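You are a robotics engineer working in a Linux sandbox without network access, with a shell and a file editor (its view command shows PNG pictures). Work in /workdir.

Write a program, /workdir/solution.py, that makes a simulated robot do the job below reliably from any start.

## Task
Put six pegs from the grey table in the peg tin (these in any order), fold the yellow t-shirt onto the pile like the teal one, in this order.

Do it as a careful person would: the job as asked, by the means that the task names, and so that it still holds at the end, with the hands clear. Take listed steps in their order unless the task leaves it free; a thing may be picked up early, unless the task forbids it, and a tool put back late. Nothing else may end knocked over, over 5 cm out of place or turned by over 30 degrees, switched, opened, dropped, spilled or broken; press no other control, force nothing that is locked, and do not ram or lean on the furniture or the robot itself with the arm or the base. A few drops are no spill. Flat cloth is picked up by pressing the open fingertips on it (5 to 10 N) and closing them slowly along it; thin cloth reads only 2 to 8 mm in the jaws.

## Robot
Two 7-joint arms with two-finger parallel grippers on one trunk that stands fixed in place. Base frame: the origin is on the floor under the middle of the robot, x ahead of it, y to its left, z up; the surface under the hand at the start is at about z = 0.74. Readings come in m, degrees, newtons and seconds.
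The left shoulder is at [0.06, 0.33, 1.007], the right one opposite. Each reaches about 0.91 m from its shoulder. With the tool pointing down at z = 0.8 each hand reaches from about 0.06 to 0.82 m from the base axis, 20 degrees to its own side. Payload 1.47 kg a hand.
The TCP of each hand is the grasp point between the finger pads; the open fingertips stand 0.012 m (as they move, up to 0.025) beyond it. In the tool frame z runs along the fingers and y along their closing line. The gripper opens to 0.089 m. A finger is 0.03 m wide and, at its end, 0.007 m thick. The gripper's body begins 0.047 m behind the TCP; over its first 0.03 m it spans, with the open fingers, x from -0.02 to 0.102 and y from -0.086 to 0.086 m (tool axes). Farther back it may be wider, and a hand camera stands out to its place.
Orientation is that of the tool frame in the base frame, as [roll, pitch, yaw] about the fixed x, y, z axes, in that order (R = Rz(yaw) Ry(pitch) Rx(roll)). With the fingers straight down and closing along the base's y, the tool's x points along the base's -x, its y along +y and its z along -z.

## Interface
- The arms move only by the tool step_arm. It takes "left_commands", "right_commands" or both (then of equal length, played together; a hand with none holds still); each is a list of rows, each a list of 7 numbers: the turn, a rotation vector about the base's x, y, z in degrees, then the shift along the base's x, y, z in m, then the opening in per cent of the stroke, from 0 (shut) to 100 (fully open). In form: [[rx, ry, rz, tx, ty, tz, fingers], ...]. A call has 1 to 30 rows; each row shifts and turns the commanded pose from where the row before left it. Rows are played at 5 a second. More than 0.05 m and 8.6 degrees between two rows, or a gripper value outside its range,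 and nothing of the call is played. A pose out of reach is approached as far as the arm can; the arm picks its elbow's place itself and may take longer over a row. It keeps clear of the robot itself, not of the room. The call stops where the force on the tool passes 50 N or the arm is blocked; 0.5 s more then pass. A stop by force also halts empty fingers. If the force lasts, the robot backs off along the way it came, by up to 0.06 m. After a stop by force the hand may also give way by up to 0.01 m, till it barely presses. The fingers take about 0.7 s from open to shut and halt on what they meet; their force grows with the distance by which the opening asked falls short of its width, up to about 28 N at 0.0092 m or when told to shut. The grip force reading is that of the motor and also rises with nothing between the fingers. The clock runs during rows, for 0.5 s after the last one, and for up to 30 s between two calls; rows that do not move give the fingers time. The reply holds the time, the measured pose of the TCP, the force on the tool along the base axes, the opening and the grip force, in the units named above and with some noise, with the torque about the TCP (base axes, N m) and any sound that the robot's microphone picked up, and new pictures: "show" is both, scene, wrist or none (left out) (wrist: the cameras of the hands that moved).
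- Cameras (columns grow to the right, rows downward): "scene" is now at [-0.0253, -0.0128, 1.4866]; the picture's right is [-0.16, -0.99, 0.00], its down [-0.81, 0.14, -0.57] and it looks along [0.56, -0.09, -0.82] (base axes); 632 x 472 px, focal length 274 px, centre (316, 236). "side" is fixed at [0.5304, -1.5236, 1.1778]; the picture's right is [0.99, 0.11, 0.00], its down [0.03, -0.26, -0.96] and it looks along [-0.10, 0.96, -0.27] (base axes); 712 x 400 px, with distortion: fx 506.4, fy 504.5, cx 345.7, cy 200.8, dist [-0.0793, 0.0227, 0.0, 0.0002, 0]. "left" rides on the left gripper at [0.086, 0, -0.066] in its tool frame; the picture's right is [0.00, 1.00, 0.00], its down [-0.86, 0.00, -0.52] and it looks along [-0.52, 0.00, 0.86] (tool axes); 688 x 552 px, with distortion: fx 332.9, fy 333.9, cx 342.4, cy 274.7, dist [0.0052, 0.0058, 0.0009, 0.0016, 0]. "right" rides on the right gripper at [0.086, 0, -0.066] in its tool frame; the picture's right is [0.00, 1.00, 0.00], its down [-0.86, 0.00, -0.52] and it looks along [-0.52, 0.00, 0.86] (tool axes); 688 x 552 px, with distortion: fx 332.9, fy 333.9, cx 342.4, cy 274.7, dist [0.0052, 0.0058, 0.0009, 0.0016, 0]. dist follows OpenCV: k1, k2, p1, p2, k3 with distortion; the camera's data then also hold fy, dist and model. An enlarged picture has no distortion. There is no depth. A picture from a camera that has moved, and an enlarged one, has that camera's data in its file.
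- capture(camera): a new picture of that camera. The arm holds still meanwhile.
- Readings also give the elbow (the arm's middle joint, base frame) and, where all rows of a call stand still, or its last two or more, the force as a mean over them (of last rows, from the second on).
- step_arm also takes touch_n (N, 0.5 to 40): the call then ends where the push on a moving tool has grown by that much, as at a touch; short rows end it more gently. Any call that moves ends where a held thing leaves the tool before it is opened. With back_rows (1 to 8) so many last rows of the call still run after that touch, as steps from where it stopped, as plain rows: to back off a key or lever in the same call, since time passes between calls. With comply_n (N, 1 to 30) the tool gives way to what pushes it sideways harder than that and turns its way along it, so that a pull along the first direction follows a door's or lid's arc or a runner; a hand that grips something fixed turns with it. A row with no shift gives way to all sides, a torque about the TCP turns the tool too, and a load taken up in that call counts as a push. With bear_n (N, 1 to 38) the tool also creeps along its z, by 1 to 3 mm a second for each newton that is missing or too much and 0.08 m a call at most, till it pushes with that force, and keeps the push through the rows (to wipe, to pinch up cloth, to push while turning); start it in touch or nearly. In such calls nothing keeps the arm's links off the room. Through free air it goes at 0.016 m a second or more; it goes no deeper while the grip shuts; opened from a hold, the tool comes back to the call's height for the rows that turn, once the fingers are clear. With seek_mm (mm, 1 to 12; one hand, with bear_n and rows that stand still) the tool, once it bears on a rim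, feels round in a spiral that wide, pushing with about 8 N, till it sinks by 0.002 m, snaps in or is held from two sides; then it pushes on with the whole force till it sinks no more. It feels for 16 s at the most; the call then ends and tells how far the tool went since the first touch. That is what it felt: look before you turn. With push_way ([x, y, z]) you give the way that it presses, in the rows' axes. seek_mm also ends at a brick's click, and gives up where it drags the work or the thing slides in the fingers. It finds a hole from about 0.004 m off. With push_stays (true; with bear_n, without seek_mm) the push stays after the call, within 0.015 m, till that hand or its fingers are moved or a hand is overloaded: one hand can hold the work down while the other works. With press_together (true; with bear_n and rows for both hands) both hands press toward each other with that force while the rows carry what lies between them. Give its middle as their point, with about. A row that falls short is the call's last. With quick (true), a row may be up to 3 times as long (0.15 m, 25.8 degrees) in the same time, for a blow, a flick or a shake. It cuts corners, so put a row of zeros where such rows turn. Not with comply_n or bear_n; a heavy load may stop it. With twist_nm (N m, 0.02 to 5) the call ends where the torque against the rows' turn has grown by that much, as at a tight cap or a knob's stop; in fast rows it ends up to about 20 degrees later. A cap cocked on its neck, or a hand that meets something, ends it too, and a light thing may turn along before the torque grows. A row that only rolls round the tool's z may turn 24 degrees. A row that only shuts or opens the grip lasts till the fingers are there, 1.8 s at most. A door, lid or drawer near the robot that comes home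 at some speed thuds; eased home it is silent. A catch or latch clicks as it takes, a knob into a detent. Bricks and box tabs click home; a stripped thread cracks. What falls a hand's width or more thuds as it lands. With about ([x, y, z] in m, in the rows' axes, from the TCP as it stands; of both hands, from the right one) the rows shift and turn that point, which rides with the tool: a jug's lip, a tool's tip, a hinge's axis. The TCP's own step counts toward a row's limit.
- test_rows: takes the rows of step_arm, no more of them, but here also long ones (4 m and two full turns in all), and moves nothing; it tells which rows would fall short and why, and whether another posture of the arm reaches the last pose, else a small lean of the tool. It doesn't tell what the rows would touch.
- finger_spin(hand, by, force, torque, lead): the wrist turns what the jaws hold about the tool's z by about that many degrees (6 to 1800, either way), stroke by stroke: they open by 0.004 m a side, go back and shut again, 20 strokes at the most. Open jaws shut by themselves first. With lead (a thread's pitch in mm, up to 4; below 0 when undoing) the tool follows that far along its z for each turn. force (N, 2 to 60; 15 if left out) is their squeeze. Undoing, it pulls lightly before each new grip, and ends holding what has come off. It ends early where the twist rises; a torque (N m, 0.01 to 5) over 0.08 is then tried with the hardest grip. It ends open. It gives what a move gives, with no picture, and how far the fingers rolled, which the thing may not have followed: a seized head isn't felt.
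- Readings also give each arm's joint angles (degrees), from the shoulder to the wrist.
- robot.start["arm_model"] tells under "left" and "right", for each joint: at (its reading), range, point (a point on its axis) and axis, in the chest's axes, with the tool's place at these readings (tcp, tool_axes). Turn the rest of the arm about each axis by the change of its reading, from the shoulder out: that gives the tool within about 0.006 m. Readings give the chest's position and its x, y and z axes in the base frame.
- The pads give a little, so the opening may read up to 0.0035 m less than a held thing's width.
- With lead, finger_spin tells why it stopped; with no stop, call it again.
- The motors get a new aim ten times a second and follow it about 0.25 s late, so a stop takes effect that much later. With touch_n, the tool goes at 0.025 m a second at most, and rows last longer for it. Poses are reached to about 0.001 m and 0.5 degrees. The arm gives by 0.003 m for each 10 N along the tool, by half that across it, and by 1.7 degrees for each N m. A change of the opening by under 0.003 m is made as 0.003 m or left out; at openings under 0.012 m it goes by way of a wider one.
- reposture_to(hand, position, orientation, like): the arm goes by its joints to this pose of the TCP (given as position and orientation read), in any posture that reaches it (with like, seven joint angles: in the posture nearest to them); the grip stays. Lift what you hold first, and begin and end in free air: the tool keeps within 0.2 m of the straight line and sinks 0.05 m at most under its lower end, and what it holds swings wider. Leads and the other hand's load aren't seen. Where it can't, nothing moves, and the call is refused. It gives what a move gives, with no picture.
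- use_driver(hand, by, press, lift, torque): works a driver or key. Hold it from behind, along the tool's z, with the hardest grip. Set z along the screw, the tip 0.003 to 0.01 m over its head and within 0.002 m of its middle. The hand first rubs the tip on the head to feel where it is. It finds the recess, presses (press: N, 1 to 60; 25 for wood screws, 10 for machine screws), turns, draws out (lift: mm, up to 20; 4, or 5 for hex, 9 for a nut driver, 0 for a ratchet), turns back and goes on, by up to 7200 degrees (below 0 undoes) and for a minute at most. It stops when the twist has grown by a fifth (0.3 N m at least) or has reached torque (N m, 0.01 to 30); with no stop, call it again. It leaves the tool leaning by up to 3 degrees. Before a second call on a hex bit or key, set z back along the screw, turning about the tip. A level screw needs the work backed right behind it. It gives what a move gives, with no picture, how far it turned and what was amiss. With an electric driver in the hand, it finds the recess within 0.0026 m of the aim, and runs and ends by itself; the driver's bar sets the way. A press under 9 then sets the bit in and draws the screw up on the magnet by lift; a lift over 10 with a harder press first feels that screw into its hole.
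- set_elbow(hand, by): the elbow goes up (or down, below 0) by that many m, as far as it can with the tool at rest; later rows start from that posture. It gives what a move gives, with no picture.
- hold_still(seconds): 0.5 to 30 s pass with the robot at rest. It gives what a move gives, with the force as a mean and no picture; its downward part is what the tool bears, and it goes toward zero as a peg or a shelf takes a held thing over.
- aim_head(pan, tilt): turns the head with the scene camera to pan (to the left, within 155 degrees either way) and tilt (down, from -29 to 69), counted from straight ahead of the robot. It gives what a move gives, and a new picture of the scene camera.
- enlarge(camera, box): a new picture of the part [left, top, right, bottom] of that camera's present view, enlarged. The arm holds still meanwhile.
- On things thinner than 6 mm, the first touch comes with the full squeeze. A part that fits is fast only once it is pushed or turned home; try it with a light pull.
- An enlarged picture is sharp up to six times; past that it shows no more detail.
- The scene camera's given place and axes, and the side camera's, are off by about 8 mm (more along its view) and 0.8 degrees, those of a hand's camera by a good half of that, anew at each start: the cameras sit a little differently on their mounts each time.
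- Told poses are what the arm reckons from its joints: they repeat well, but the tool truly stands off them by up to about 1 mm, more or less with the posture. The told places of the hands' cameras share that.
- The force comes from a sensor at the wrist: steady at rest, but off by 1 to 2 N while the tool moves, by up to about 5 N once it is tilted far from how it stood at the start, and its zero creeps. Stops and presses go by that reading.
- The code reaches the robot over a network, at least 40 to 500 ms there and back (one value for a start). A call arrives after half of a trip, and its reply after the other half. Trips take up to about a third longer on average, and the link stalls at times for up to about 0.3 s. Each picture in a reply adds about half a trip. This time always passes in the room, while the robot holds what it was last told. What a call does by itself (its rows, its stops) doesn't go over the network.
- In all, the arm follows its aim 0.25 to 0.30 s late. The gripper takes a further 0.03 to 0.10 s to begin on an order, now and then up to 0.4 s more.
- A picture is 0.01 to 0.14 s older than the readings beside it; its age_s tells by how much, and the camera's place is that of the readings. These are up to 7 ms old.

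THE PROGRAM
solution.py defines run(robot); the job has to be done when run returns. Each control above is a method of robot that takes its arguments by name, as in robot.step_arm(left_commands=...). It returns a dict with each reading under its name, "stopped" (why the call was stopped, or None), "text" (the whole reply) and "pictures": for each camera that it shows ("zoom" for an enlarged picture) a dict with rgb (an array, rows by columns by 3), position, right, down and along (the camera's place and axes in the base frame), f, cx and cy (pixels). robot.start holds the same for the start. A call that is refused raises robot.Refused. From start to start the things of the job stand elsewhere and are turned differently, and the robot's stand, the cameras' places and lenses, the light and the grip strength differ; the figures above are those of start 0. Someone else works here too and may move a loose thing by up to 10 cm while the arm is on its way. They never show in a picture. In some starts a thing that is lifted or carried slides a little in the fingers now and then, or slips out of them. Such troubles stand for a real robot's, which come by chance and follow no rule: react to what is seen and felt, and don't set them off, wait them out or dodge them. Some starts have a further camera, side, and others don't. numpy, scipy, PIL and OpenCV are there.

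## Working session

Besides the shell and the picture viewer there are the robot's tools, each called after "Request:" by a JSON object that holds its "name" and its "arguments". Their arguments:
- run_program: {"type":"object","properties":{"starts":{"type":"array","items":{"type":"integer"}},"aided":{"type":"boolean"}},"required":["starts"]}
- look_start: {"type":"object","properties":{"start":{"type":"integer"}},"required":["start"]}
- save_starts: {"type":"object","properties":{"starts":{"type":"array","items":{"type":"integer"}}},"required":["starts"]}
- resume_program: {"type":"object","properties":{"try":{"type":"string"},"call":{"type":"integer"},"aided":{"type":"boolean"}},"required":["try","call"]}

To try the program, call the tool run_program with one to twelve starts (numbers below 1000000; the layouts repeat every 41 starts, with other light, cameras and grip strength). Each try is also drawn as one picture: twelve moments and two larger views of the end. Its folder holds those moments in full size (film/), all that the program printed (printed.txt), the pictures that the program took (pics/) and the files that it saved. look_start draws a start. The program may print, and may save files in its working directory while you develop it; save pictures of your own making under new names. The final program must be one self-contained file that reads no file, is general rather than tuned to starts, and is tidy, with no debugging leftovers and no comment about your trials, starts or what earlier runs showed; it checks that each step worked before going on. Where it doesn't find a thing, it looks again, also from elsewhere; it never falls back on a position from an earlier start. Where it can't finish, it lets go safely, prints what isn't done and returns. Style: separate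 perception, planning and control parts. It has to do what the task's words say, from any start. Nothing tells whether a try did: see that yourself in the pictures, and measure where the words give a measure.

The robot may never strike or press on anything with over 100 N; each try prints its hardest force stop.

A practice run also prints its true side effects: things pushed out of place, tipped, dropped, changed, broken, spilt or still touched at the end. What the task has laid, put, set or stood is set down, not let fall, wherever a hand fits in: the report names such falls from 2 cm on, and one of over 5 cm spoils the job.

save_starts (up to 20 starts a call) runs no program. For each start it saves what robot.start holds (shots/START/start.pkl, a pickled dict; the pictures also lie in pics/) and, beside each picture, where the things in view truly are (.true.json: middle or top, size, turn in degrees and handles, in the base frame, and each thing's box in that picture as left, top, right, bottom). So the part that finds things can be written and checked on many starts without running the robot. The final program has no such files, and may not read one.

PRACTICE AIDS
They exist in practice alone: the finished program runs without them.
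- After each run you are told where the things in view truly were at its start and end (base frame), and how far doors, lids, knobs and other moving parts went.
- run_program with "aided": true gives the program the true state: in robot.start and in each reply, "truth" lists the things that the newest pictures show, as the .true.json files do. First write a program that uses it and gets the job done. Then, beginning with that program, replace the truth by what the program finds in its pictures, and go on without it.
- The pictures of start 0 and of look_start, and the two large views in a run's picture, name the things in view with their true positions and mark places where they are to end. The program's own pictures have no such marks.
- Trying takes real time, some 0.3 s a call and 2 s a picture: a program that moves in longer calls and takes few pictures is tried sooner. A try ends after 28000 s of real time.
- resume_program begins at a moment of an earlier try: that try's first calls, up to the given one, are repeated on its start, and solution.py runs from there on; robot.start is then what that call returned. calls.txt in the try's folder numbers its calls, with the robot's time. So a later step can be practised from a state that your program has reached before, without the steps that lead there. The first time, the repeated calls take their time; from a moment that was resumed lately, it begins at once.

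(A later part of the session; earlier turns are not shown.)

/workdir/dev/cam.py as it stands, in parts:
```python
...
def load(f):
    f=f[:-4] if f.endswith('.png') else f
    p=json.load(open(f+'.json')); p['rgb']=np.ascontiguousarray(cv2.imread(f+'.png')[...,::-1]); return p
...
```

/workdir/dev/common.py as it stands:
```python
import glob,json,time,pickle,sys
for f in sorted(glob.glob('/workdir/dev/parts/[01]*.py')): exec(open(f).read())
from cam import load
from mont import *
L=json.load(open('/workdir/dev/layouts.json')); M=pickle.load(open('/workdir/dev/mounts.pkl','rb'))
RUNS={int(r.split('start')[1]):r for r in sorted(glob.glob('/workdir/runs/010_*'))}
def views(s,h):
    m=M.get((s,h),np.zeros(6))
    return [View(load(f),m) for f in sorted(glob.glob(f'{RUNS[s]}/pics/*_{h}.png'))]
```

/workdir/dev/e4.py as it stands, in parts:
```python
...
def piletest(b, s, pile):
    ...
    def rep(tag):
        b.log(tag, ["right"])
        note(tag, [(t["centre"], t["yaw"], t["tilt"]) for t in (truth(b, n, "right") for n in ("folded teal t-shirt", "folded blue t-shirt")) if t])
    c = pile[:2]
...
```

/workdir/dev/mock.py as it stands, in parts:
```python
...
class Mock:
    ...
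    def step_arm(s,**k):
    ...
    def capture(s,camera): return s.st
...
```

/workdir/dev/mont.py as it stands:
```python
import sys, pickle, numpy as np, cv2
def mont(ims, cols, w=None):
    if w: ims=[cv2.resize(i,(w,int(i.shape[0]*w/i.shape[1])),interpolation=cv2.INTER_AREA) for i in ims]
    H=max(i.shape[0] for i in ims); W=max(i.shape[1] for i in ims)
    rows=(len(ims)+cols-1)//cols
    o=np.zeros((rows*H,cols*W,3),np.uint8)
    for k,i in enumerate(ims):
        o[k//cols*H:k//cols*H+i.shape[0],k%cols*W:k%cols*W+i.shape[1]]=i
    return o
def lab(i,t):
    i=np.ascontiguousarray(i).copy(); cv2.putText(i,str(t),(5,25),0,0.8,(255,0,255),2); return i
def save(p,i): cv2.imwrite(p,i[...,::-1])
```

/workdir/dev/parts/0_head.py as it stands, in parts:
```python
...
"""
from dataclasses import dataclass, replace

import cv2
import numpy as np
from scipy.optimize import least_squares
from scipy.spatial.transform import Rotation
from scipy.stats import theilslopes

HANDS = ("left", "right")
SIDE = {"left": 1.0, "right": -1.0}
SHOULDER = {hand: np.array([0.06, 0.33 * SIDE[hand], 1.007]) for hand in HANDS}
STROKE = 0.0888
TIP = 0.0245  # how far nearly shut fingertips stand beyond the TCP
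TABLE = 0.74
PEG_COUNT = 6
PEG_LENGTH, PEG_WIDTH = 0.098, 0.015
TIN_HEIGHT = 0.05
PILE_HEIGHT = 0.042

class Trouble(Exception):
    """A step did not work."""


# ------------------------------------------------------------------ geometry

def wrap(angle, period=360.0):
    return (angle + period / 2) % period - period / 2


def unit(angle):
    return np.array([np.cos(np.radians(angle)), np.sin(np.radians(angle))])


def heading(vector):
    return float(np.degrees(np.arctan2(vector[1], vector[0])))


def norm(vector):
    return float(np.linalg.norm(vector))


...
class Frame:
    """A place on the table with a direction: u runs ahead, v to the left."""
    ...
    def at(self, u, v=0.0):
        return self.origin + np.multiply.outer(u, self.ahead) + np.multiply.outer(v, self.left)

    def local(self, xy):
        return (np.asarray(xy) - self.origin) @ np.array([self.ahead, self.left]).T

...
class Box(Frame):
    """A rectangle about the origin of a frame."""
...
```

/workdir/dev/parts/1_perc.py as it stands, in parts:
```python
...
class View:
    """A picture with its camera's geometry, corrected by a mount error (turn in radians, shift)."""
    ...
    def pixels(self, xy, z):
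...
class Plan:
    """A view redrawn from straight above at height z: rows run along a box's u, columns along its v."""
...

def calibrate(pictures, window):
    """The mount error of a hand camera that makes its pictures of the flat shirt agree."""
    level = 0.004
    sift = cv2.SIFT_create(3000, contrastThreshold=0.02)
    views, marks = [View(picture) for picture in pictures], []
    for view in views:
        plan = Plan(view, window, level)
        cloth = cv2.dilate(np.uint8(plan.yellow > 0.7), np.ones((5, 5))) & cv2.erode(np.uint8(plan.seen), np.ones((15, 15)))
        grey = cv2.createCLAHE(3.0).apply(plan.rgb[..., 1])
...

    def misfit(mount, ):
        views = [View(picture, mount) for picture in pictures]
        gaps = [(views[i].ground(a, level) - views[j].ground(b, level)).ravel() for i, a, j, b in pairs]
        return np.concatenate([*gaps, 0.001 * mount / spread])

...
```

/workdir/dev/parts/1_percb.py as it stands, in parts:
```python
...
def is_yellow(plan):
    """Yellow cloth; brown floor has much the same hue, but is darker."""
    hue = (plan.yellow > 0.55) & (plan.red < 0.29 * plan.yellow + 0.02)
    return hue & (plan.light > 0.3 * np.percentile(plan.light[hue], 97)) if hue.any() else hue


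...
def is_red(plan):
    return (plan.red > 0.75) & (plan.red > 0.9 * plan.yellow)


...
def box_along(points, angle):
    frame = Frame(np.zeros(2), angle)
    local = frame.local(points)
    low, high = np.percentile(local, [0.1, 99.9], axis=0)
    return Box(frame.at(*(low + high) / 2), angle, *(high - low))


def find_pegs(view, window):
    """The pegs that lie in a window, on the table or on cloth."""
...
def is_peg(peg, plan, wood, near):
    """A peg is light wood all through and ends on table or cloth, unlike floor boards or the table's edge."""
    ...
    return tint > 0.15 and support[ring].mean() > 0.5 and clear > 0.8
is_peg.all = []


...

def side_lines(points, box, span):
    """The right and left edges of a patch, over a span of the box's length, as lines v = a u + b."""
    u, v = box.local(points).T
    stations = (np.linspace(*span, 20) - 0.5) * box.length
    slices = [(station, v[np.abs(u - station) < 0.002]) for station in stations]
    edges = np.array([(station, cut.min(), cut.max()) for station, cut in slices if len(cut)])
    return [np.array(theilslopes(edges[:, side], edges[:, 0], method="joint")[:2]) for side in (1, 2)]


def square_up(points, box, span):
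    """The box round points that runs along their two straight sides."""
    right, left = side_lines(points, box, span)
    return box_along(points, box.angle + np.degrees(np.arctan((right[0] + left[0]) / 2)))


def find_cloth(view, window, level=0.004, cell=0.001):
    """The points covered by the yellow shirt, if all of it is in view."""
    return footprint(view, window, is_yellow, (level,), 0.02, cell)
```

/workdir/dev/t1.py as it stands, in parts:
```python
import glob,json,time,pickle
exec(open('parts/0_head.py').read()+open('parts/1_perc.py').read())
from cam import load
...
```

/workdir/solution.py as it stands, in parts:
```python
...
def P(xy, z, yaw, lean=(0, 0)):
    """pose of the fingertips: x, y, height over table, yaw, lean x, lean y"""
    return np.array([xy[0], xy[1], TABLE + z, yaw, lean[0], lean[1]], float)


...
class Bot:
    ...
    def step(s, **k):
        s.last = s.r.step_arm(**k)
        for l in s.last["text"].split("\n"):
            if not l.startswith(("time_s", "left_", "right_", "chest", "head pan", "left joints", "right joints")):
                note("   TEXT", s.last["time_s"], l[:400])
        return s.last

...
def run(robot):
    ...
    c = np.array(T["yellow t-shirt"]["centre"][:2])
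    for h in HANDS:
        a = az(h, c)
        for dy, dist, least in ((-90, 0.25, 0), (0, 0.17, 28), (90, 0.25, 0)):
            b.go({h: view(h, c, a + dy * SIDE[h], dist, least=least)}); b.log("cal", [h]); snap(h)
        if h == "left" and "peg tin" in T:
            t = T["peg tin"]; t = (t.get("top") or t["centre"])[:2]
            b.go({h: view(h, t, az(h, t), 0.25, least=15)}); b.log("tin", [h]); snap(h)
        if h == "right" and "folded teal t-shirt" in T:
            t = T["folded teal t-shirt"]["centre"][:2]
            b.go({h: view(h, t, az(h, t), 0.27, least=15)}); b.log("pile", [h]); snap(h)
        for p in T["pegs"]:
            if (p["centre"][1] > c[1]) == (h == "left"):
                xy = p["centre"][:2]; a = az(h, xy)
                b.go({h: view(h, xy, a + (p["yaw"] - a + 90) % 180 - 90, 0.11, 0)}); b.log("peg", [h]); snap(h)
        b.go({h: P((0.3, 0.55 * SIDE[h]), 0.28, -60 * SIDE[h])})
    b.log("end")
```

```bash
cd /workdir/dev/parts; cp -r ../parts ../parts_v0
python3 - <<'E'
import re
s=open('0_head.py').read()
s=s.replace("from scipy.stats import theilslopes\n","")
s=s.replace("from scipy.spatial.transform","from scipy.sparse.csgraph import dijkstra\nfrom scipy.spatial.transform")
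s=s.replace("from dataclasses import dataclass, replace\n","from dataclasses import dataclass, replace\nfrom itertools import product\n")
s=s.replace('''    """A step did not work."""
''','''    """A step did not work."""


def require(condition, complaint):
    if not condition:
        raise Trouble(complaint)
''')
open('0_head.py','w').write(s)
s=open('1_perc.py').read()
s=s.replace("def misfit(mount, ):","def misfit(mount):")
s=re.sub(r"    calibrate.info.*\n","",s)
open('1_perc.py','w').write(s)
s=open('1_percb.py').read()
s=re.sub(r"    is_peg.all.append.*\n","",s); s=s.replace("is_peg.all = []\n","")
s=s.replace('''    return [np.array(theilslopes(edges[:, side], edges[:, 0], method="joint")[:2]) for side in (1, 2)]
''','''    return [fit_line(edges[:, 0], edges[:, side]) for side in (1, 2)]
''')
s=s.replace('''def side_lines(''','''def fit_line(u, v):
    """Slope and offset of a line through points, heedless of a few that stray."""
    return least_squares(lambda line: np.polyval(line, u) - v, [0, np.median(v)], loss="cauchy", f_scale=0.002).x


def side_lines(''')
open('1_percb.py','w').write(s)
E
cat > 2_plan.py <<'E'


# ------------------------------------------------------------------ planning

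UP = np.array([0.0, 0.0, 1.0])
DOWN = Rotation.from_euler("x", 180, degrees=True)
MOST_STRETCH, EASY_STRETCH, LEAST_STRETCH = 0.645, 0.63, 0.15
MOST_TWIST = 150.0  # of the hand against the way from its shoulder
HALF_FINGER = 0.015


def tilt(lean):
    return Rotation.from_rotvec([lean[1], -lean[0], 0.0], degrees=True)


@dataclass(frozen=True)
class Pose:
    """Where the fingertips are.

    z counts from the table, yaw is the way to the hand's camera, and lean is the way and the angle by which
    the tips lead the wrist. With no opening the fingers stay as they are.
    """
    xy: np.ndarray
    z: float
    yaw: float
    lean: tuple = (0.0, 0.0)
    opening: float = None

    @classmethod
    def of(cls, tips, rotation, near_yaw):
        along = rotation.apply(UP)
        lean = unit(heading(along)) * np.degrees(np.arctan2(norm(along[:2]), -along[2]))
        yaw = heading((tilt(lean).inv() * rotation).apply([1, 0, 0]))
        return cls(tips[:2], tips[2] - TABLE, near_yaw + wrap(yaw - near_yaw), lean)

    @property
    def rotation(self):
        return tilt(self.lean) * Rotation.from_euler("z", self.yaw, degrees=True) * DOWN

    @property
    def along(self):
        return tilt(self.lean).apply(-UP)

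    @property
    def tips(self):
        return np.array([*self.xy, TABLE + self.z])

    @property
    def turns(self):
        return np.array([self.yaw, *self.lean])

    def raised(self, by):
        return replace(self, z=self.z + by)

    def drawn_back(self, by):
        return replace(self, xy=self.xy - by * self.along[:2], z=self.z - by * self.along[2])

    def opened(self, opening):
        return replace(self, opening=opening)

    def toward(self, goal, share):
        yaw, *lean = self.turns + share * (goal.turns - self.turns)
        return Pose(self.xy + share * (goal.xy - self.xy), self.z + share * (goal.z - self.z), yaw, lean, goal.opening)


def bearing(hand, xy):
    return heading(xy - SHOULDER[hand][:2])


def nearest_yaw(hand, xy, yaw):
    return bearing(hand, xy) + wrap(yaw - bearing(hand, xy))


def stretch(hand, tips, along):
    """The distance from shoulder to wrist; the wrist stands 0.076 beside the tool's axis, toward the shoulder."""
    flange = tips - 0.2715 * along - SHOULDER[hand]
    lengthwise = np.sum(flange * along, axis=-1)
    return np.hypot(lengthwise, np.sqrt(np.maximum(np.sum(flange ** 2, axis=-1) - lengthwise ** 2, 0)) - 0.076)


def reaches(hand, pose, most=MOST_STRETCH):
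    return LEAST_STRETCH < stretch(hand, pose.tips, pose.along) < most


def within_reach(hand, pose):
    """The pose, leant away from the shoulder as far as it takes to reach it with ease."""
    way = unit(bearing(hand, pose.xy))
    poses = [replace(pose, lean=pose.lean + way * angle) for angle in range(0, 60, 2)]
    return min(poses, key=lambda pose: max(stretch(hand, pose.tips, pose.along), EASY_STRETCH))


def rest_pose(hand):
    """Beside the work, out of the head camera's way."""
    return Pose(np.array([0.3, 0.55 * SIDE[hand]]), 0.28, -60 * SIDE[hand])


def view_pose(hand, xy, distance, twist=0.0, least_lean=0):
    """A pose from which the hand's camera has a place in view, clear of the fingers."""
    way = bearing(hand, xy)
    for angle in range(least_lean, 60, 2):
        aim = Pose(xy, 0.0, way + twist, unit(way) * angle)
        pose = Pose.of(aim.tips + aim.rotation.apply([0.04, 0, -distance]), aim.rotation, aim.yaw)
        if reaches(hand, pose, EASY_STRETCH - 0.01):
            break
    return pose


def clearance(pose, obstacles):
    """The room between the fingers with their links and some (box, height) obstacles."""
    outline = [(0.0, 0.007), (0.03, 0.012), (0.04, 0.018), (0.05, 0.028), (0.07, 0.05)]
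    points = pose.tips + pose.rotation.apply([(x, side * (pose.opening / 2 + thickness), -back)
                                              for back, thickness in outline
                                              for x, side in product((-HALF_FINGER, 0, HALF_FINGER), (1, -1))])
    return min((np.maximum(box.distance(points[:, :2]), points[:, 2] - TABLE - height).min()
                for box, height in obstacles), default=1.0)


def peg_pose(hand, peg, slope, obstacles=(), floor=0.0, shifts=(0.0,)):
    """The best way to have a peg between the fingers, leaning along it by about slope; (cost, pose) or None."""
    options = []
    for yaw, angle, shift, opening in product((peg.angle, peg.angle + 180), range(-15, 46, 5), shifts, (0.036, 0.026)):
        xy = peg.origin + unit(yaw) * (shift + 0.008 * np.sin(np.radians(2 * angle)))
        z = floor + 0.003 + HALF_FINGER * abs(np.sin(np.radians(angle)))
        pose = Pose(xy, z, nearest_yaw(hand, xy, yaw), unit(yaw) * angle, opening)
        twist = abs(pose.yaw - bearing(hand, xy))
        if twist < MOST_TWIST and reaches(hand, pose):
            cost = (abs(angle - slope) / 15) ** 2 + twist / 200 + 30 * abs(shift) + 0.7 * (opening < 0.03)
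            cost += 400 * max(0.008 - clearance(pose, obstacles), 0) + 0.5 * (not reaches(hand, pose, EASY_STRETCH))
            options.append((cost, pose))
    return min(options, key=lambda option: option[0], default=None)


def slope_of(pose):
    return float(np.dot(pose.lean, unit(pose.yaw)))


def place_in_tin(tin, number):
    """Where a peg is to lie: along the tin and near its middle, since the fingers' links need room at the rim."""
    way = bearing("left", tin.origin)
    lanes = Frame(tin.origin, way + wrap(tin.angle - way, 90))
    nearer = np.clip(norm(tin.origin - SHOULDER["left"][:2]) - 0.82, 0, 0.012)
    lane = (0.022, -0.022, 0.0, 0.012, -0.012, 0.0)[number % PEG_COUNT]
    return Box(lanes.at(-nearer, lane), lanes.angle, PEG_LENGTH, PEG_WIDTH)


def place_between_hands(shirt, slopes, obstacles):
    """A free place beside the shirt where the right hand can leave a peg for the left one."""
    options = []
    for u, v, side in product((0.07, 0.12, 0.17), (0.235, 0.28, 0.33), (1, -1)):
        xy = shirt.at(u, side * v)
        for angle in (bearing("left", xy), bearing("right", xy), shirt.angle):
            peg = Box(xy, angle, PEG_LENGTH, PEG_WIDTH)
            room = min(box.distance(peg.at(np.linspace(-0.05, 0.05, 5))).min() for box, _ in obstacles)
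            ways = [peg_pose(hand, peg, slopes[hand]) for hand in HANDS]
            if room > 0.04 and all(ways):
                options.append((sum(cost + stretch(hand, pose.tips, pose.along) for hand, (cost, pose) in zip(HANDS, ways)), peg))
    require(options, "there is no free place that both hands reach")
    return min(options, key=lambda option: option[0])[1]
E
cat > 3_ctrl.py <<'E'


# ------------------------------------------------------------------- control

class Arms:
    """Moves the hands through poses and keeps the robot's last reply."""

    def __init__(self, robot):
        self.robot, self.state = robot, robot.start
        self.asked = {hand: self.opening(hand) for hand in HANDS}

    def opening(self, hand):
        return self.state[f"{hand}_opening"]

    def pose(self, hand):
        rotation = Rotation.from_euler("xyz", self.state[f"{hand}_orientation"], degrees=True)
        tips = self.state[f"{hand}_position"] + rotation.apply(TIP * UP)
        twist = SIDE[hand] * self.state[f"{hand}_joint angles"][6]
        return Pose.of(tips, rotation, bearing(hand, tips[:2]) + twist)

    def rows(self, routes, speed):
        """The rows that take each hand through its poses; the hands pass their n-th poses together."""
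        last = {hand: self.pose(hand) for hand in routes}
        asked, rows = dict(self.asked), {hand: [] for hand in routes}
        for goals, step in zip(zip(*routes.values()), np.resize(speed, len(next(iter(routes.values())))) / 5):
            legs = [(hand, last[hand], goal) for hand, goal in zip(routes, goals)]
            count = max(int(max(norm(goal.tips - start.tips) / step, norm(goal.turns - start.turns) / 8) + 0.999)
                        for _, start, goal in legs) or 1
            for (hand, start, goal), row in product(legs, range(1, count + 1)):
                before, after = last[hand], start.toward(goal, row / count)
                asked[hand] = asked[hand] if goal.opening is None else goal.opening
                rows[hand].append([*(after.rotation * before.rotation.inv()).as_rotvec(degrees=True),
                                   *(after.drawn_back(TIP).tips - before.drawn_back(TIP).tips), asked[hand]])
                last[hand] = after
        return rows

    def play(self, rows, **guards):
        """Play rows whose last number is an opening in metres; tell whether they ran to their end."""
        for first in range(0, len(next(iter(rows.values()))), 30):
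            commands = {}
            for hand, own in rows.items():
                part = np.array(own[first:first + 30])
                self.asked[hand] = part[-1, 6]
                part[:, 6] = np.clip(100 * part[:, 6] / STROKE, 0, 100)
                commands[f"{hand}_commands"] = part.tolist()
            self.state = self.robot.step_arm(**commands, **guards)
            if self.state["stopped"]:
                return False
        return True

    def move(self, routes, speed=0.22):
        """Go through poses at a speed, or at one speed for each of them."""
        require(self.play(self.rows(routes, speed)), f"the arm was stopped ({self.state['stopped']})")

    def feel(self, routes, force):
        """Go slowly through poses, but stop at a touch."""
        self.play(self.rows(routes, 0.025), touch_n=force)

    def travel(self, goals, height=0.13):
        """Go up, across and down to poses."""
        routes = {}
        for hand, goal in goals.items():
            ends = [pose if pose.z >= height else within_reach(hand, replace(pose, z=height, opening=None))
                    for pose in (self.pose(hand), goal)]
            routes[hand] = [*ends, goal]
        self.move(routes)

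    def check_at(self, goals, slack=0.008):
        for hand, goal in goals.items():
            require(norm(self.pose(hand).tips - goal.tips) < slack, f"the {hand} hand did not get to its place")

    def rest(self, hands=HANDS):
        away = {hand: rest_pose(hand) for hand in hands if norm(self.pose(hand).tips - rest_pose(hand).tips) > 0.03}
        if away:
            self.travel(away)

    def fingers(self, hand, opening):
        self.play({hand: [[0.0] * 6 + [opening]] * 2})

    def picture(self, hand):
        self.state = self.robot.hold_still(seconds=0.5)
        return self.robot.capture(camera=hand)["pictures"][hand]
E
cat > 4_job.py <<'E'


# ------------------------------------------------------------------- the job

ROOM = Box(np.array([0.65, 0.0]), 0.0, 1.0, 1.8)  # all that the hands can get at
CARRY_HEIGHT = 0.075


def around(xy, size, angle=0.0):
    return Box(xy, angle, size, size)


class Eyes:
    """Takes pictures with the head and with the hands."""

    def __init__(self, robot, arms):
        self.robot, self.arms = robot, arms
        self.mounts = {hand: np.zeros(6) for hand in HANDS}

    def hand_view(self, hand):
        return View(self.arms.picture(hand), self.mounts[hand])

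    def head_view(self, pan=0, tilt=48):
        return View(self.robot.aim_head(pan=pan, tilt=tilt)["pictures"]["scene"])

    def enlarged(self, view, window):
        """A sharper picture of a window in the head's view."""
        height, width = view.picture["rgb"].shape[:2]
        columns, rows = view.pixels(window.corners, 0.0)
        box = np.clip([columns.min(), rows.min() - 10, columns.max(), rows.max()], 0, [width, height] * 2)
        return View(self.robot.enlarge(camera="scene", box=[int(edge) for edge in box])["pictures"]["zoom"])

    def find(self, hand, finder, near, size, distance, name):
        """Look with a hand at a thing near a frame's origin, from further places if need be."""
        tries = [(0, 0, 0, 0), (0, 0, 0.08, 35), (0, 0.1, 0.1, -35), (0, -0.1, 0.1, 35), (0.1, 0, 0.1, 0), (-0.1, 0, 0.1, 0)]
        for u, v, higher, twist in tries:
            self.arms.travel({hand: view_pose(hand, near.at(u, v), distance + higher, twist, 10)})
            found = finder(self.hand_view(hand), around(near.origin, size, near.angle))
            if found is not None:
                return found
        raise Trouble(f"the {name} is not to be found")

    def calibrate(self, hand, shirt):
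        """Learn how a hand's camera sits from three views of the shirt's print and weave."""
        middle = shirt.at(0.22)
        across = unit(bearing(hand, middle) + 90 * SIDE[hand])
        for _ in range(2):
            pictures = []
            for way, distance, lean in ((-1, 0.25, 0), (0, 0.17, 28), (1, 0.25, 0)):
                self.arms.travel({hand: view_pose(hand, middle + 0.08 * way * across, distance, 90 * way * SIDE[hand], lean)})
                pictures.append(self.arms.picture(hand))
            mount = calibrate(pictures, around(middle, 0.6))
            if mount is not None:
                self.mounts[hand] = mount
                return
            middle = shirt.at(0.17)


@dataclass
class Things:
    """Where the things of the job were last seen; the shirt's frame is at the middle of its hem."""
    shirt: Frame
    tin: Box
    pile: Box


def survey(arms, eyes):
    """Find the shirt, the tin and the pile with the head, then measure them with the hands."""
    arms.rest()
    found = {}
    finders = {"shirt": find_shirt, "tin": find_tin, "pile": find_pile}
    for pan, tilt in ((0, 48), (25, 40), (-25, 40), (0, 32), (0, 60)):
        view = eyes.head_view(pan, tilt)
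        for v in (0.0, 0.4, -0.4):
            if len(found) < len(finders):
                window = replace(ROOM.moved(v=v), width=0.9)
                close = eyes.enlarged(view, window)
                seen = {name: finder(close, window) for name, finder in finders.items() if name not in found}
                found.update({name: thing for name, thing in seen.items() if thing is not None})
        if len(found) == len(finders):
            break
    missing = [name for name in finders if name not in found]
    require(not missing, f"the {' and the '.join(missing)} cannot be seen")
    things = Things(**found)
    eyes.calibrate("right", things.shirt)
    things.pile = eyes.find("right", find_pile, things.pile, 0.55, 0.27, "pile")
    arms.rest()
    eyes.calibrate("left", things.shirt)
    things.tin = eyes.find("left", find_tin, things.tin, 0.5, 0.25, "tin")
    return things


class PegJob:
    """Puts the pegs in the tin; the right hand leaves its pegs where the left one reaches them."""

    def __init__(self, arms, eyes, things):
        self.arms, self.eyes, self.things = arms, eyes, things
        self.pegs, self.count = [], 0

    def run(self):
        for _ in range(6):
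            self.pegs = self.loose_pegs()
            if not self.pegs and self.count < PEG_COUNT:
                self.pegs = self.search()
            if not self.pegs:
                break
            while self.pegs:
                self.pegs.sort(key=lambda peg: abs(peg.origin[1] - self.things.tin.origin[1]))
                self.put_away(self.pegs.pop(0))
        require(self.count >= PEG_COUNT, f"only {self.count} of the pegs were put in the tin")

    def on_table(self, pegs):
        return [peg for peg in pegs
                if self.things.tin.distance(peg.origin) > 0 and self.things.shirt.local(peg.origin)[0] > -0.04]

    def loose_pegs(self):
        self.arms.rest()
        view, pegs = self.eyes.head_view(), []
        for v in (0.42, -0.02, -0.52):
            window = Box(self.things.shirt.at(0.27, v), self.things.shirt.angle, 0.8, 0.66)
            pegs += [peg for peg in find_pegs(self.eyes.enlarged(view, window), window)
                     if all(norm(peg.origin - other.origin) > 0.015 for other in pegs)]
        return self.on_table(pegs)

    def search(self):
        """Go over the table with the hands' cameras till a peg shows."""
        for hand, u, v in product(HANDS, (0.1, 0.4), (0.15, 0.5)):
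            xy = self.things.shirt.at(u, v * SIDE[hand])
            self.arms.rest([other for other in HANDS if other != hand])
            self.arms.travel({hand: view_pose(hand, xy, 0.3)})
            pegs = self.on_table(find_pegs(self.eyes.hand_view(hand), around(xy, 0.7)))
            if pegs:
                return pegs
        return []

    def obstacles(self):
        return [(self.things.tin, TIN_HEIGHT), (self.things.pile, PILE_HEIGHT)] + [(peg, PEG_WIDTH) for peg in self.pegs]

    def tin_pose(self, slope):
        way = peg_pose("left", place_in_tin(self.things.tin, self.count), slope)
        require(way, "the tin is out of reach")
        return way[1]

    def put_away(self, peg):
        slope = slope_of(self.tin_pose(0))
        direct = peg_pose("left", peg, slope)
        if not direct or direct[0] > 2.5 and peg_pose("right", peg, 0):
            grasp = self.pick_up("right", peg, 0)
            if not grasp:
                return
            peg = place_between_hands(self.things.shirt, {"left": slope, "right": slope_of(grasp)}, self.obstacles())
            pose = peg_pose("right", peg, slope_of(grasp))[1]
            if not (self.carry("right", pose.raised(0.03)) and self.set_down("right", pose)):
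                return
        grasp = self.pick_up("left", peg, slope)
        if grasp and self.carry_to_tin(slope_of(grasp)) and self.set_down("left", self.tin_pose(slope_of(grasp)).raised(0.003)):
            self.count += 1

    def holds(self, hand):
        return 0.007 < self.arms.opening(hand) < 0.022 and self.arms.asked[hand] == 0

    def pick_up(self, hand, peg, slope):
        """Look at a peg from just above it and take it; gives the pose of the grasp, or None."""
        arms = self.arms
        arms.rest([other for other in HANDS if other != hand])
        for _ in range(3):
            way = peg_pose(hand, peg, slope, self.obstacles())
            if not way:
                return None
            arms.travel({hand: within_reach(hand, way[1].drawn_back(0.11))})
            view = self.eyes.hand_view(hand)
            seen = self.on_table(find_pegs(view, around(peg.origin, 0.4)))
            seen.sort(key=lambda other: norm(other.origin - peg.origin))
            if not seen or norm(seen[0].origin - peg.origin) > 0.13:
                return None
            moved, peg = norm(seen[0].origin - peg.origin), seen[0]
            if moved > 0.035:
                continue
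            obstacles = self.obstacles()[:2] + [(other, PEG_WIDTH) for other in seen[1:]]
            floor = 0.003 * lies_by_cloth(view, peg)
            way = peg_pose(hand, peg, slope, obstacles, floor, (0.0, 0.01, -0.01, 0.02, -0.02))
            if way and self.grasp(hand, way[1]):
                return way[1]
        return None

    def grasp(self, hand, pose):
        arms = self.arms
        arms.move({hand: [within_reach(hand, pose.drawn_back(0.07)), pose.drawn_back(0.02)]})
        arms.feel({hand: [pose]}, 4)
        if arms.pose(hand).z < pose.z + 0.003:
            arms.fingers(hand, 0.0)
        if self.holds(hand):
            return True
        arms.fingers(hand, pose.opening)
        arms.move({hand: [pose.drawn_back(0.05)]})
        return False

    def carry(self, hand, pose):
        """Take the held peg to a pose, low over the table; tell whether it is still held."""
        try:
            self.arms.travel({hand: pose.opened(None)}, CARRY_HEIGHT + HALF_FINGER * np.sin(np.radians(norm(pose.lean))))
        except Trouble:
            if self.holds(hand):
                raise
        return self.holds(hand)

    def carry_to_tin(self, slope):
        for _ in range(3):
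            if not self.carry("left", within_reach("left", self.tin_pose(slope).drawn_back(0.09))):
                return False
            if tin_is_at(self.eyes.hand_view("left"), self.things.tin):
                return self.carry_down(self.tin_pose(slope).drawn_back(0.045))
            self.things.tin = self.eyes.find("left", find_tin, self.things.tin, 0.5, 0.22, "tin")
        raise Trouble("the tin does not stay in its place")

    def carry_down(self, pose):
        self.arms.play(self.arms.rows({"left": [pose.opened(None)]}, 0.15))
        return self.holds("left")

    def set_down(self, hand, pose):
        """Lower the peg till it lies, let go and draw back; tell whether it was held to the end."""
        self.arms.feel({hand: [pose.opened(None)]}, 2.5)
        held, here = self.holds(hand), self.arms.pose(hand)
        self.arms.fingers(hand, 0.022)
        self.arms.move({hand: [here.drawn_back(0.02), within_reach(hand, here.drawn_back(0.09))]}, (0.08, 0.2))
        return held
E
cat >> 1_percb.py <<'E'


def find_shirt(view, window):
    """The frame at the middle of the spread shirt's hem; u points to its collar."""
    points = find_cloth(view, window)
    if points is None:
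        return None
    box = square_up(points, box_along(points, window.angle), BODY)
    right, left = side_lines(points, box, BODY)
    if not (0.3 < left[1] - right[1] < 0.37 and 0.4 < box.length < 0.49):
        return None
    return Frame(box.at(hem_of(points, box), (left[1] + right[1]) / 2), box.angle)


def hem_of(points, box):
    """How far along a box the near edge of a patch lies."""
    u, v = box.local(points).T
    return float(np.median([u[np.abs(v - line) < 0.003].min() for line in np.linspace(-0.06, 0.06, 7)]))


def lies_by_cloth(view, peg):
    return bool(is_yellow(Plan(view, replace(peg, length=0.04, width=0.06), 0.003)).mean() > 0.15)


def tin_is_at(view, tin):
    """Whether the red in a close view fills the tin's rim and stays inside it."""
    plan = Plan(view, replace(tin, length=0.35, width=0.35), TIN_HEIGHT, 0.002)
    distance = tin.distance(plan.xy)[is_red(plan)]
    return np.sum(distance < 0) * plan.cell ** 2 > 0.005 and np.sum(distance > 0.012) * plan.cell ** 2 < 0.0003
E
sed -i 's/^PILE_HEIGHT = 0.042/PILE_HEIGHT = 0.042\nBODY = (0.05, 0.5)  # the share of the shirt'"'"'s length, from the hem, where its sides are straight/' 0_head.py
cd ..; cat > t6.py <<'E'
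exec(open('common.py').read())
for s in RUNS:
    T=L[str(s)]; out=[]
    for f in sorted(glob.glob(f'{RUNS[s]}/pics/*_scene.png'))[1:2]:
        v=View(load(f)); w=Box(np.array([.65,0]),0,1.0,.9); r=find_shirt(v,w)
        out.append(r and (r.origin-Frame(np.array(T['shirt'][:2]),T['shirt'][2]).at(-.232)).round(3).tolist()+[round(r.angle-T['shirt'][2],1)])
    for h in HANDS:
      for v in views(s,h)[2:5:2]:
        r=find_shirt(v,Box(np.array(T['shirt'][:2]),0,.7,.7))
        out.append(r and (r.origin-Frame(np.array(T['shirt'][:2]),T['shirt'][2]).at(-.232)).round(3).tolist()+[round(r.angle-T['shirt'][2],1)])
    print(s,out)
E
python3 t6.py 2>&1 | sed 's/np.float64//g' | cut -c1-220
```

```text
12 [[-0.006, 0.008, (-0.7)], None, None, None, None]
14 [[-0.007, 0.001, (-0.4)], None, None, None, None]
17 [[-0.003, 0.015, (-0.2)], None, None, None, None]
18 [[0.006, 0.007, (0.0)], None, None, None, None]
20 [[-0.003, 0.017, (0.1)], None, None, None, None]
21 [[0.022, -0.008, (-0.3)], None, None, None, None]
22 [[-0.005, 0.001, (0.4)], None, None, None, None]
37 [[0.01, 0.002, (0.1)], None, None, None, None]
38 [[0.004, -0.005, (0.5)], None, None, None, None]
6 [[0.01, 0.015, (1.1)], None, None, None, None]
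7 [[0.013, -0.01, (-0.5)], None, None, None, None]
8 [[0.01, 0.009, (-0.5)], None, None, None, None]
```

```bash
cd /workdir/dev; python3 - <<'E'
s=open('parts/2_plan.py').read()
s=s.replace("aim.rotation.apply([0.04, 0, -distance])","aim.rotation.apply([0.4 * distance - 0.05, 0, -distance])")
s+='''

PUSH_LEANS = np.array(list(product(range(-40, 31, 10), range(-40, 41, 5))))  # toward the face, and along it


def pusher_tilt(facing, ahead, aside):
    return tilt(unit(facing + 90) * aside) * tilt(unit(facing) * ahead)


def pusher(contact, facing, ahead, aside, widest):
    """The pose in which the edges of both fingers touch a face of the pile low down."""
    sin_ahead, sin_aside = np.sin(np.radians([ahead, aside]))
    opening = min(0.01 / max(abs(sin_aside), 0.01) - 0.007, widest)
    z = 0.003 + HALF_FINGER * abs(sin_ahead) + (opening / 2 + 0.007) * abs(sin_aside) - 0.011 * (opening / STROKE) ** 3
    xy = Frame(contact, facing).at(-HALF_FINGER + 0.018 * min(np.tan(np.radians(ahead)), 0), 0.012 * np.tan(np.radians(aside)))
    yaw = nearest_yaw("right", xy, facing)
    if abs(yaw - bearing("right", xy)) > 120:
        yaw = nearest_yaw("right", xy, facing + 180)
    rotation = pusher_tilt(facing, ahead, aside) * Rotation.from_euler("z", yaw, degrees=True) * DOWN
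    return Pose.of(np.array([*xy, TABLE + z]), rotation, yaw).opened(opening)
'''
open('parts/2_plan.py','w').write(s)
E
cat > hook.py <<'E'


# ---- development hooks
import time as _time, json as _json, traceback as _tb
_LOG = open("log.txt", "w")
_T0 = _time.time()
def note(*a): print(*a, file=_LOG, flush=True)
def fmt(b):
    if b is None: return None
    if isinstance(b, Pose): return f"P({b.xy[0]:.3f},{b.xy[1]:.3f},{b.z:.3f} y{b.yaw:.0f} l{b.lean[0]:.0f},{b.lean[1]:.0f} o{b.opening})"
    if isinstance(b, Box): return f"B({b.origin[0]:.3f},{b.origin[1]:.3f} a{b.angle:.1f} {b.length:.3f}x{b.width:.3f})"
    if isinstance(b, Frame): return f"F({b.origin[0]:.3f},{b.origin[1]:.3f} a{b.angle:.1f})"
    if isinstance(b, (list, tuple)): return "[" + ",".join(str(fmt(x)) for x in b) + "]"
    if isinstance(b, dict): return "{" + ",".join(f"{k}:{fmt(x)}" for k, x in b.items()) + "}"
    if isinstance(b, np.ndarray): return str(b.round(4).tolist()) if b.size < 9 else f"arr{b.shape}"
    if isinstance(b, float): return f"{b:.4g}"
    if isinstance(b, (str, int, bool, np.bool_)): return str(b)
    return "_"
TRUTH = {}
class Spy:
    def __init__(s, r): s.r, s.start, s.Refused, s.n = r, r.start, r.Refused, 0
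    def __getattr__(s, name):
        def call(**k):
            s.n += 1
            try: out = getattr(s.r, name)(**k)
            except Exception as e:
                note("  REFUSED", name, e); raise
            if name == "step_arm":
                line = f"  #{s.n} t{out['time_s']:.0f} r{_time.time()-_T0:.0f} {[x for x in k if 'commands' not in x] or ''}"
                for h in HANDS:
                    if h + "_commands" in k:
                        a = Arms.__new__(Arms); a.state = out
                        line += f" {h[0]}{len(k[h+'_commands'])} {fmt(replace(a.pose(h), opening=out[h+'_opening']))} F{out[h+'_ft_force']} q{np.round(out[h+'_joint angles']).astype(int).tolist()}".replace(", ", ",")
                note(line)
            if name in ("step_arm", "test_rows"):
                for l in out["text"].split("\n"):
                    if not l.startswith(("time_s", "left_", "right_", "chest", "head pan", "left joints", "right joints")): note("   TEXT", l[:330])
            if name == "test_rows": note("   KEYS", {a: b for a, b in out.items() if a not in ("text", "truth")})
            if name in ("capture", "enlarge", "aim_head"):
                t = out.get("truth") or []
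                t = t["things"] if isinstance(t, dict) else t
                TRUTH.clear(); TRUTH.update({x["name"]: x for x in t})
                note(f"  #{s.n} PIC {name} {k}", "; ".join(f"{x['name'][-12:]} {(x.get('centre') or x.get('top'))} {x.get('yaw', '')}" for x in t if name == "capture" and x["name"] != "peg"))
            return out
        return call
def _trace(owner, name, f):
    def g(*a, **k):
        out = f(*a, **k)
        note(name, fmt([x for x in a if fmt(x) != "_"]), "->", fmt(out))
        return out
    if owner is None: globals()[name] = g
    else: setattr(owner, name, g)
for _n in "find_pegs find_tin find_pile find_shirt calibrate tin_is_at place_between_hands find_strip find_packet plan_push plan_side_fold".split():
    if _n in globals(): _trace(None, _n, globals()[_n])
for _n in "pick_up grasp set_down loose_pegs search".split(): _trace(PegJob, _n, getattr(PegJob, _n))
E
cat > x1.py <<'E'
def run(robot):
    robot = Spy(robot)
    arms = Arms(robot); eyes = Eyes(robot, arms)
    try:
        things = survey(arms, eyes)
        PegJob(arms, eyes, things).run()
    except Exception:
        note(_tb.format_exc()); print("PEGS FAILED"); return
    note("PEGS DONE", arms.state["time_s"])
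    robot.test_rows(right_commands=[[0, 0, 0, 0.2, 0, 0, 50], [0, 0, 0, 0.6, 0, 0, 50]], left_commands=[[0, 0, 0, 0, 0, 0, 50]] * 2)
    robot.test_rows(right_commands=[[0, 0, 0, 0.1, 0, 0, 50]])
    for h in ("left", "right"):
        arms.travel({h: view_pose(h, things.shirt.at(0.22), 0.4, 90 * SIDE[h], 0)})
        find_shirt(eyes.hand_view(h), around(things.shirt.at(0.22), 0.7)); arms.rest()
    def tr():
        return np.array([[*TRUTH[n]["centre"][:2], TRUTH[n]["yaw"]] if n in TRUTH else [np.nan] * 3 for n in ("folded teal t-shirt", "folded blue t-shirt")])
    try:
      pile = eyes.find("right", find_pile, things.pile, 0.55, 0.27, "pile"); t0 = tr()
      for face, slant, L in ((180, 0, .08), (90, 30, .06), (-90, -30, .06), (90, -40, .06), (-90, 20, .06), (0, 25, .06), (0, -15, .06)):
        facing = pile.angle + face; way = unit(facing + slant)
        depth, half = (0.1145, 0.0945) if face % 180 == 0 else (0.0945, 0.1145)
        centre = pile.at(0.005)
        contact = centre - way * depth / np.cos(np.radians(slant))
        widest = min(STROKE, 2 * (half - depth * abs(np.tan(np.radians(slant))) - 0.018))
        best = None
        for ahead, aside in sorted(PUSH_LEANS.tolist(), key=lambda l: abs(l[0] - 10) / 10 + abs(l[1]) / 4):
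            gap = 0.018 + 0.012 * (face == 180) + 0.022 * max(-np.tan(np.radians(ahead)), 0)
            ps = [pusher(c, facing, ahead, aside, widest) for c in (contact - unit(facing) * gap, contact - unit(facing) * 0.004, contact + way * L)]
            if all(reaches("right", p) for p in ps): best = ps; break
        if not best:
            note("EXP skip", face, slant); continue
        arms.travel({"right": within_reach("right", best[0].drawn_back(0.08))})
        arms.move({"right": best}, (0.15, 0.05, 0.06))
        arms.move({"right": [replace(best[2], xy=best[2].xy - unit(facing) * 0.02), within_reach("right", replace(best[2], xy=best[2].xy - unit(facing) * 0.02).drawn_back(0.08))]})
        new = eyes.find("right", find_pile, replace(pile, origin=pile.origin + way * L), 0.55, 0.27, "pile"); t1 = tr()
        F = Frame(np.zeros(2), facing + slant)
        d = t1 - t0
        note("EXP", face, slant, "lean", ahead, aside, "o %.3f" % best[0].opening, "teal", (F.local(d[0, :2]) * 1000).round(), wrap(d[0, 2], 90), "blue", (F.local(d[1, :2]) * 1000).round(), wrap(d[1, 2], 90), "seen err", (pile.local(new.origin) * 1000 - pile.local(t1[0, :2]) * 1000).round(), round(wrap(new.angle - t1[0, 2], 90), 1))
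        pile, t0 = new, t1
    except Exception:
        note(_tb.format_exc()); print("EXP FAILED")
    arms.rest()
E
cat > build.sh <<'E'
#!/bin/bash
# build.sh [tail]: with no tail, the clean program
cd /workdir/dev
if [ -n "$1" ]; then cat parts/*.py hook.py $1 > ../solution.py; else cat parts/*.py > ../solution.py; fi
python3 -m py_compile ../solution.py && wc -l ../solution.py; rm -rf ../__pycache__
E
chmod +x build.sh; ./build.sh x1.py
cat > t7.py <<'E'
# offline check of the peg planning on all layouts
import glob,json,time
for f in sorted(glob.glob('/workdir/dev/parts/*.py')): exec(open(f).read())
L=json.load(open('layouts.json'))
t0=time.time()
for k,T in L.items():
    sh=Frame(np.array(T['shirt'][:2]),T['shirt'][2]).moved(-.232)
    t=T.get('tin',[.7,sh.origin[1]+.42,0]); tin=Box(np.array(t[:2]),t[2],.16,.15); pile=Box(np.array(T['teal'][:2]),T['teal'][2],.229,.189)
    pegs=[Box(np.array(p[:2]),p[2],.098,.015) for p in T['pegs']]
    sl=[ (lambda w: w and round(slope_of(w[1])))(peg_pose('left',place_in_tin(tin,i),0)) for i in range(3)]
    slope=max(sl); out=[]
    pegs.sort(key=lambda p:abs(p.origin[1]-tin.origin[1]))
    while pegs:
        p=pegs.pop(0); ob=[(tin,.05),(pile,.042)]+[(q,.015) for q in pegs]
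        d=peg_pose('left',p,slope,ob,0,(0,.01,-.01,.02,-.02))
        if d and d[0]<=2.5: out.append('L%d/%d'%(round(slope_of(d[1])),1000*min(.099,clearance(d[1],ob))))
        else:
            r=peg_pose('right',p,0,ob,0,(0,.01,-.01,.02,-.02))
            if not r: out.append('NONE' if not d else 'Lhard%d'%round(slope_of(d[1]))); continue
            q=place_between_hands(sh,{'left':slope,'right':slope_of(r[1])},ob)
            out.append('R%d/%d>%.2f,%.2f'%(round(slope_of(r[1])),1000*min(.099,clearance(r[1],ob)),*sh.local(q.origin)))
    print(k,sl,*out)
print(time.time()-t0)
E
python3 t7.py
```

```text
964 ../solution.py
0 [10, 10, 10] L10/39 L10/99 L10/99 R0/99>0.07,0.23 R0/31>0.07,0.23 R0/99>0.07,0.23
1 [30, 25, 30] L30/48 L30/99 L30/99 L30/31 L30/73 R0/48>0.07,-0.23
2 [5, 10, 10] L10/29 L10/42 L10/99 L10/59 R0/31>0.07,-0.23 R0/70>0.07,-0.23
3 [20, 15, 15] L20/90 L20/20 L20/99 L20/33 L15/31 R0/30>0.07,-0.23
4 [15, 15, 15] Lhard10 L15/44 L15/99 L15/56 R0/30>0.07,-0.23 R0/63>0.07,-0.23
5 [0, 0, 0] L10/88 L0/44 L0/8 R0/57>0.07,0.23 R0/43>0.07,0.23 R0/99>0.07,0.23
6 [0, 0, 0] L0/66 L0/36 L15/68 R0/30>0.07,-0.23 R5/8>0.07,-0.23 R0/99>0.07,-0.23
7 [0, 0, 0] L0/7 L0/62 L0/94 R0/26>0.07,0.33 R0/99>0.07,0.33 R0/38>0.07,0.33
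8 [0, 0, 0] L0/47 Lhard35 L0/29 R-5/7>0.07,0.23 R0/47>0.07,0.23 R0/84>0.07,0.23
9 [0, 0, 0] L0/58 L0/88 L0/99 L0/20 L10/47 R0/86>0.07,0.23
10 [0, 0, 0] L0/12 L0/56 L0/99 L0/99 R0/42>0.07,0.28 R0/99>0.07,0.28
11 [10, 10, 10] L10/56 L10/99 L10/99 L10/80 R0/54>0.07,-0.23 R0/65>0.07,-0.23
12 [0, 0, 0] L0/23 L0/99 L0/99 R0/40>0.07,0.23 R0/34>0.07,0.23 R0/99>0.07,0.23
13 [0, 0, 0] L0/31 L0/28 L0/23 R0/28>0.07,0.28 R0/32>0.07,0.28 R0/99>0.07,0.28
14 [0, 0, 0] L0/61 L0/96 L0/99 L0/62 R0/76>0.07,0.23 R5/59>0.07,0.23
15 [0, 0, 0] L0/23 L0/40 L0/78 L0/71 R0/20>0.07,-0.23 R0/76>0.07,-0.23
16 [0, 0, 0] L0/56 L0/99 L0/99 L0/42 R0/93>0.07,0.24 R0/30>0.07,0.24
17 [0, 0, 0] L0/89 L0/99 L0/23 L5/68 R0/58>0.07,0.23 R0/99>0.07,0.23
18 [5, 5, 5] L5/99 L5/69 L5/78 L5/26 R0/30>0.07,-0.23 R0/31>0.07,-0.23
19 [0, 0, 0] L0/45 L0/99 L0/99 L0/33 L20/7 R0/32>0.07,-0.23
20 [0, 0, 0] L0/22 L0/88 L5/8 L0/99 R0/27>0.07,-0.23 R0/79>0.07,-0.23
21 [0, 10, 5] L10/83 L10/49 L10/99 L10/15 L10/7 L15/28
22 [10, 5, 10] L10/99 L10/53 L10/99 L10/56 L15/94 R0/99>0.07,-0.23
23 [40, 30, 30] L40/26 L40/51 L40/99 L45/61 R0/28>0.07,0.23 R0/93>0.07,0.23
24 [5, 0, 0] L5/27 L5/99 L5/54 L5/57 L5/98 R0/99>0.07,-0.23
25 [0, 0, 0] L0/71 L0/61 L0/99 L15/26 R0/46>0.07,-0.23 R0/99>0.07,-0.23
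26 [0, 5, 5] L5/30 L5/85 L5/99 R0/53>0.07,0.23 R0/38>0.07,0.23 R0/99>0.07,0.23
27 [0, 0, 0] L0/23 L0/99 L0/27 R0/44>0.07,0.23 R0/39>0.07,0.23 R0/99>0.07,0.23
28 [0, 0, 0] L0/22 L0/63 L0/93 R0/43>0.07,0.33 R0/34>0.07,0.33 R0/75>0.07,0.33
29 [5, 0, 0] L5/38 L5/45 L5/99 L5/99 L20/19 R0/82>0.07,-0.23
30 [20, 30, 25] L30/36 L30/51 L30/99 L40/90 R0/75>0.07,0.23 R5/46>0.07,0.23
31 [0, 0, 0] L0/23 L0/38 L0/99 L0/43 R0/45>0.07,-0.23 R0/99>0.07,-0.23
32 [10, 10, 10] L10/37 L10/99 L10/99 L10/31 R0/18>0.07,0.28 R0/39>0.07,0.28
33 [0, 0, 0] L0/49 L0/33 L0/63 L0/38 L0/59 R0/60>0.07,-0.28
34 [0, 0, 0] L10/42 L0/47 L0/96 L0/60 R0/26>0.07,-0.24 R0/30>0.07,-0.24
35 [0, 0, 0] L0/32 L0/78 L0/99 L0/99 R0/64>0.07,-0.23 R0/63>0.07,-0.23
36 [0, 10, 5] L10/31 L10/99 L10/99 R0/31>0.07,0.23 R0/62>0.07,0.23 R15/79>0.07,0.23Traceback (most recent call last):
  File "/workdir/dev/t7.py", line 11, in <module>
    slope=max(sl); out=[]
TypeError: '>' not supported between instances of 'int' and 'NoneType'
```

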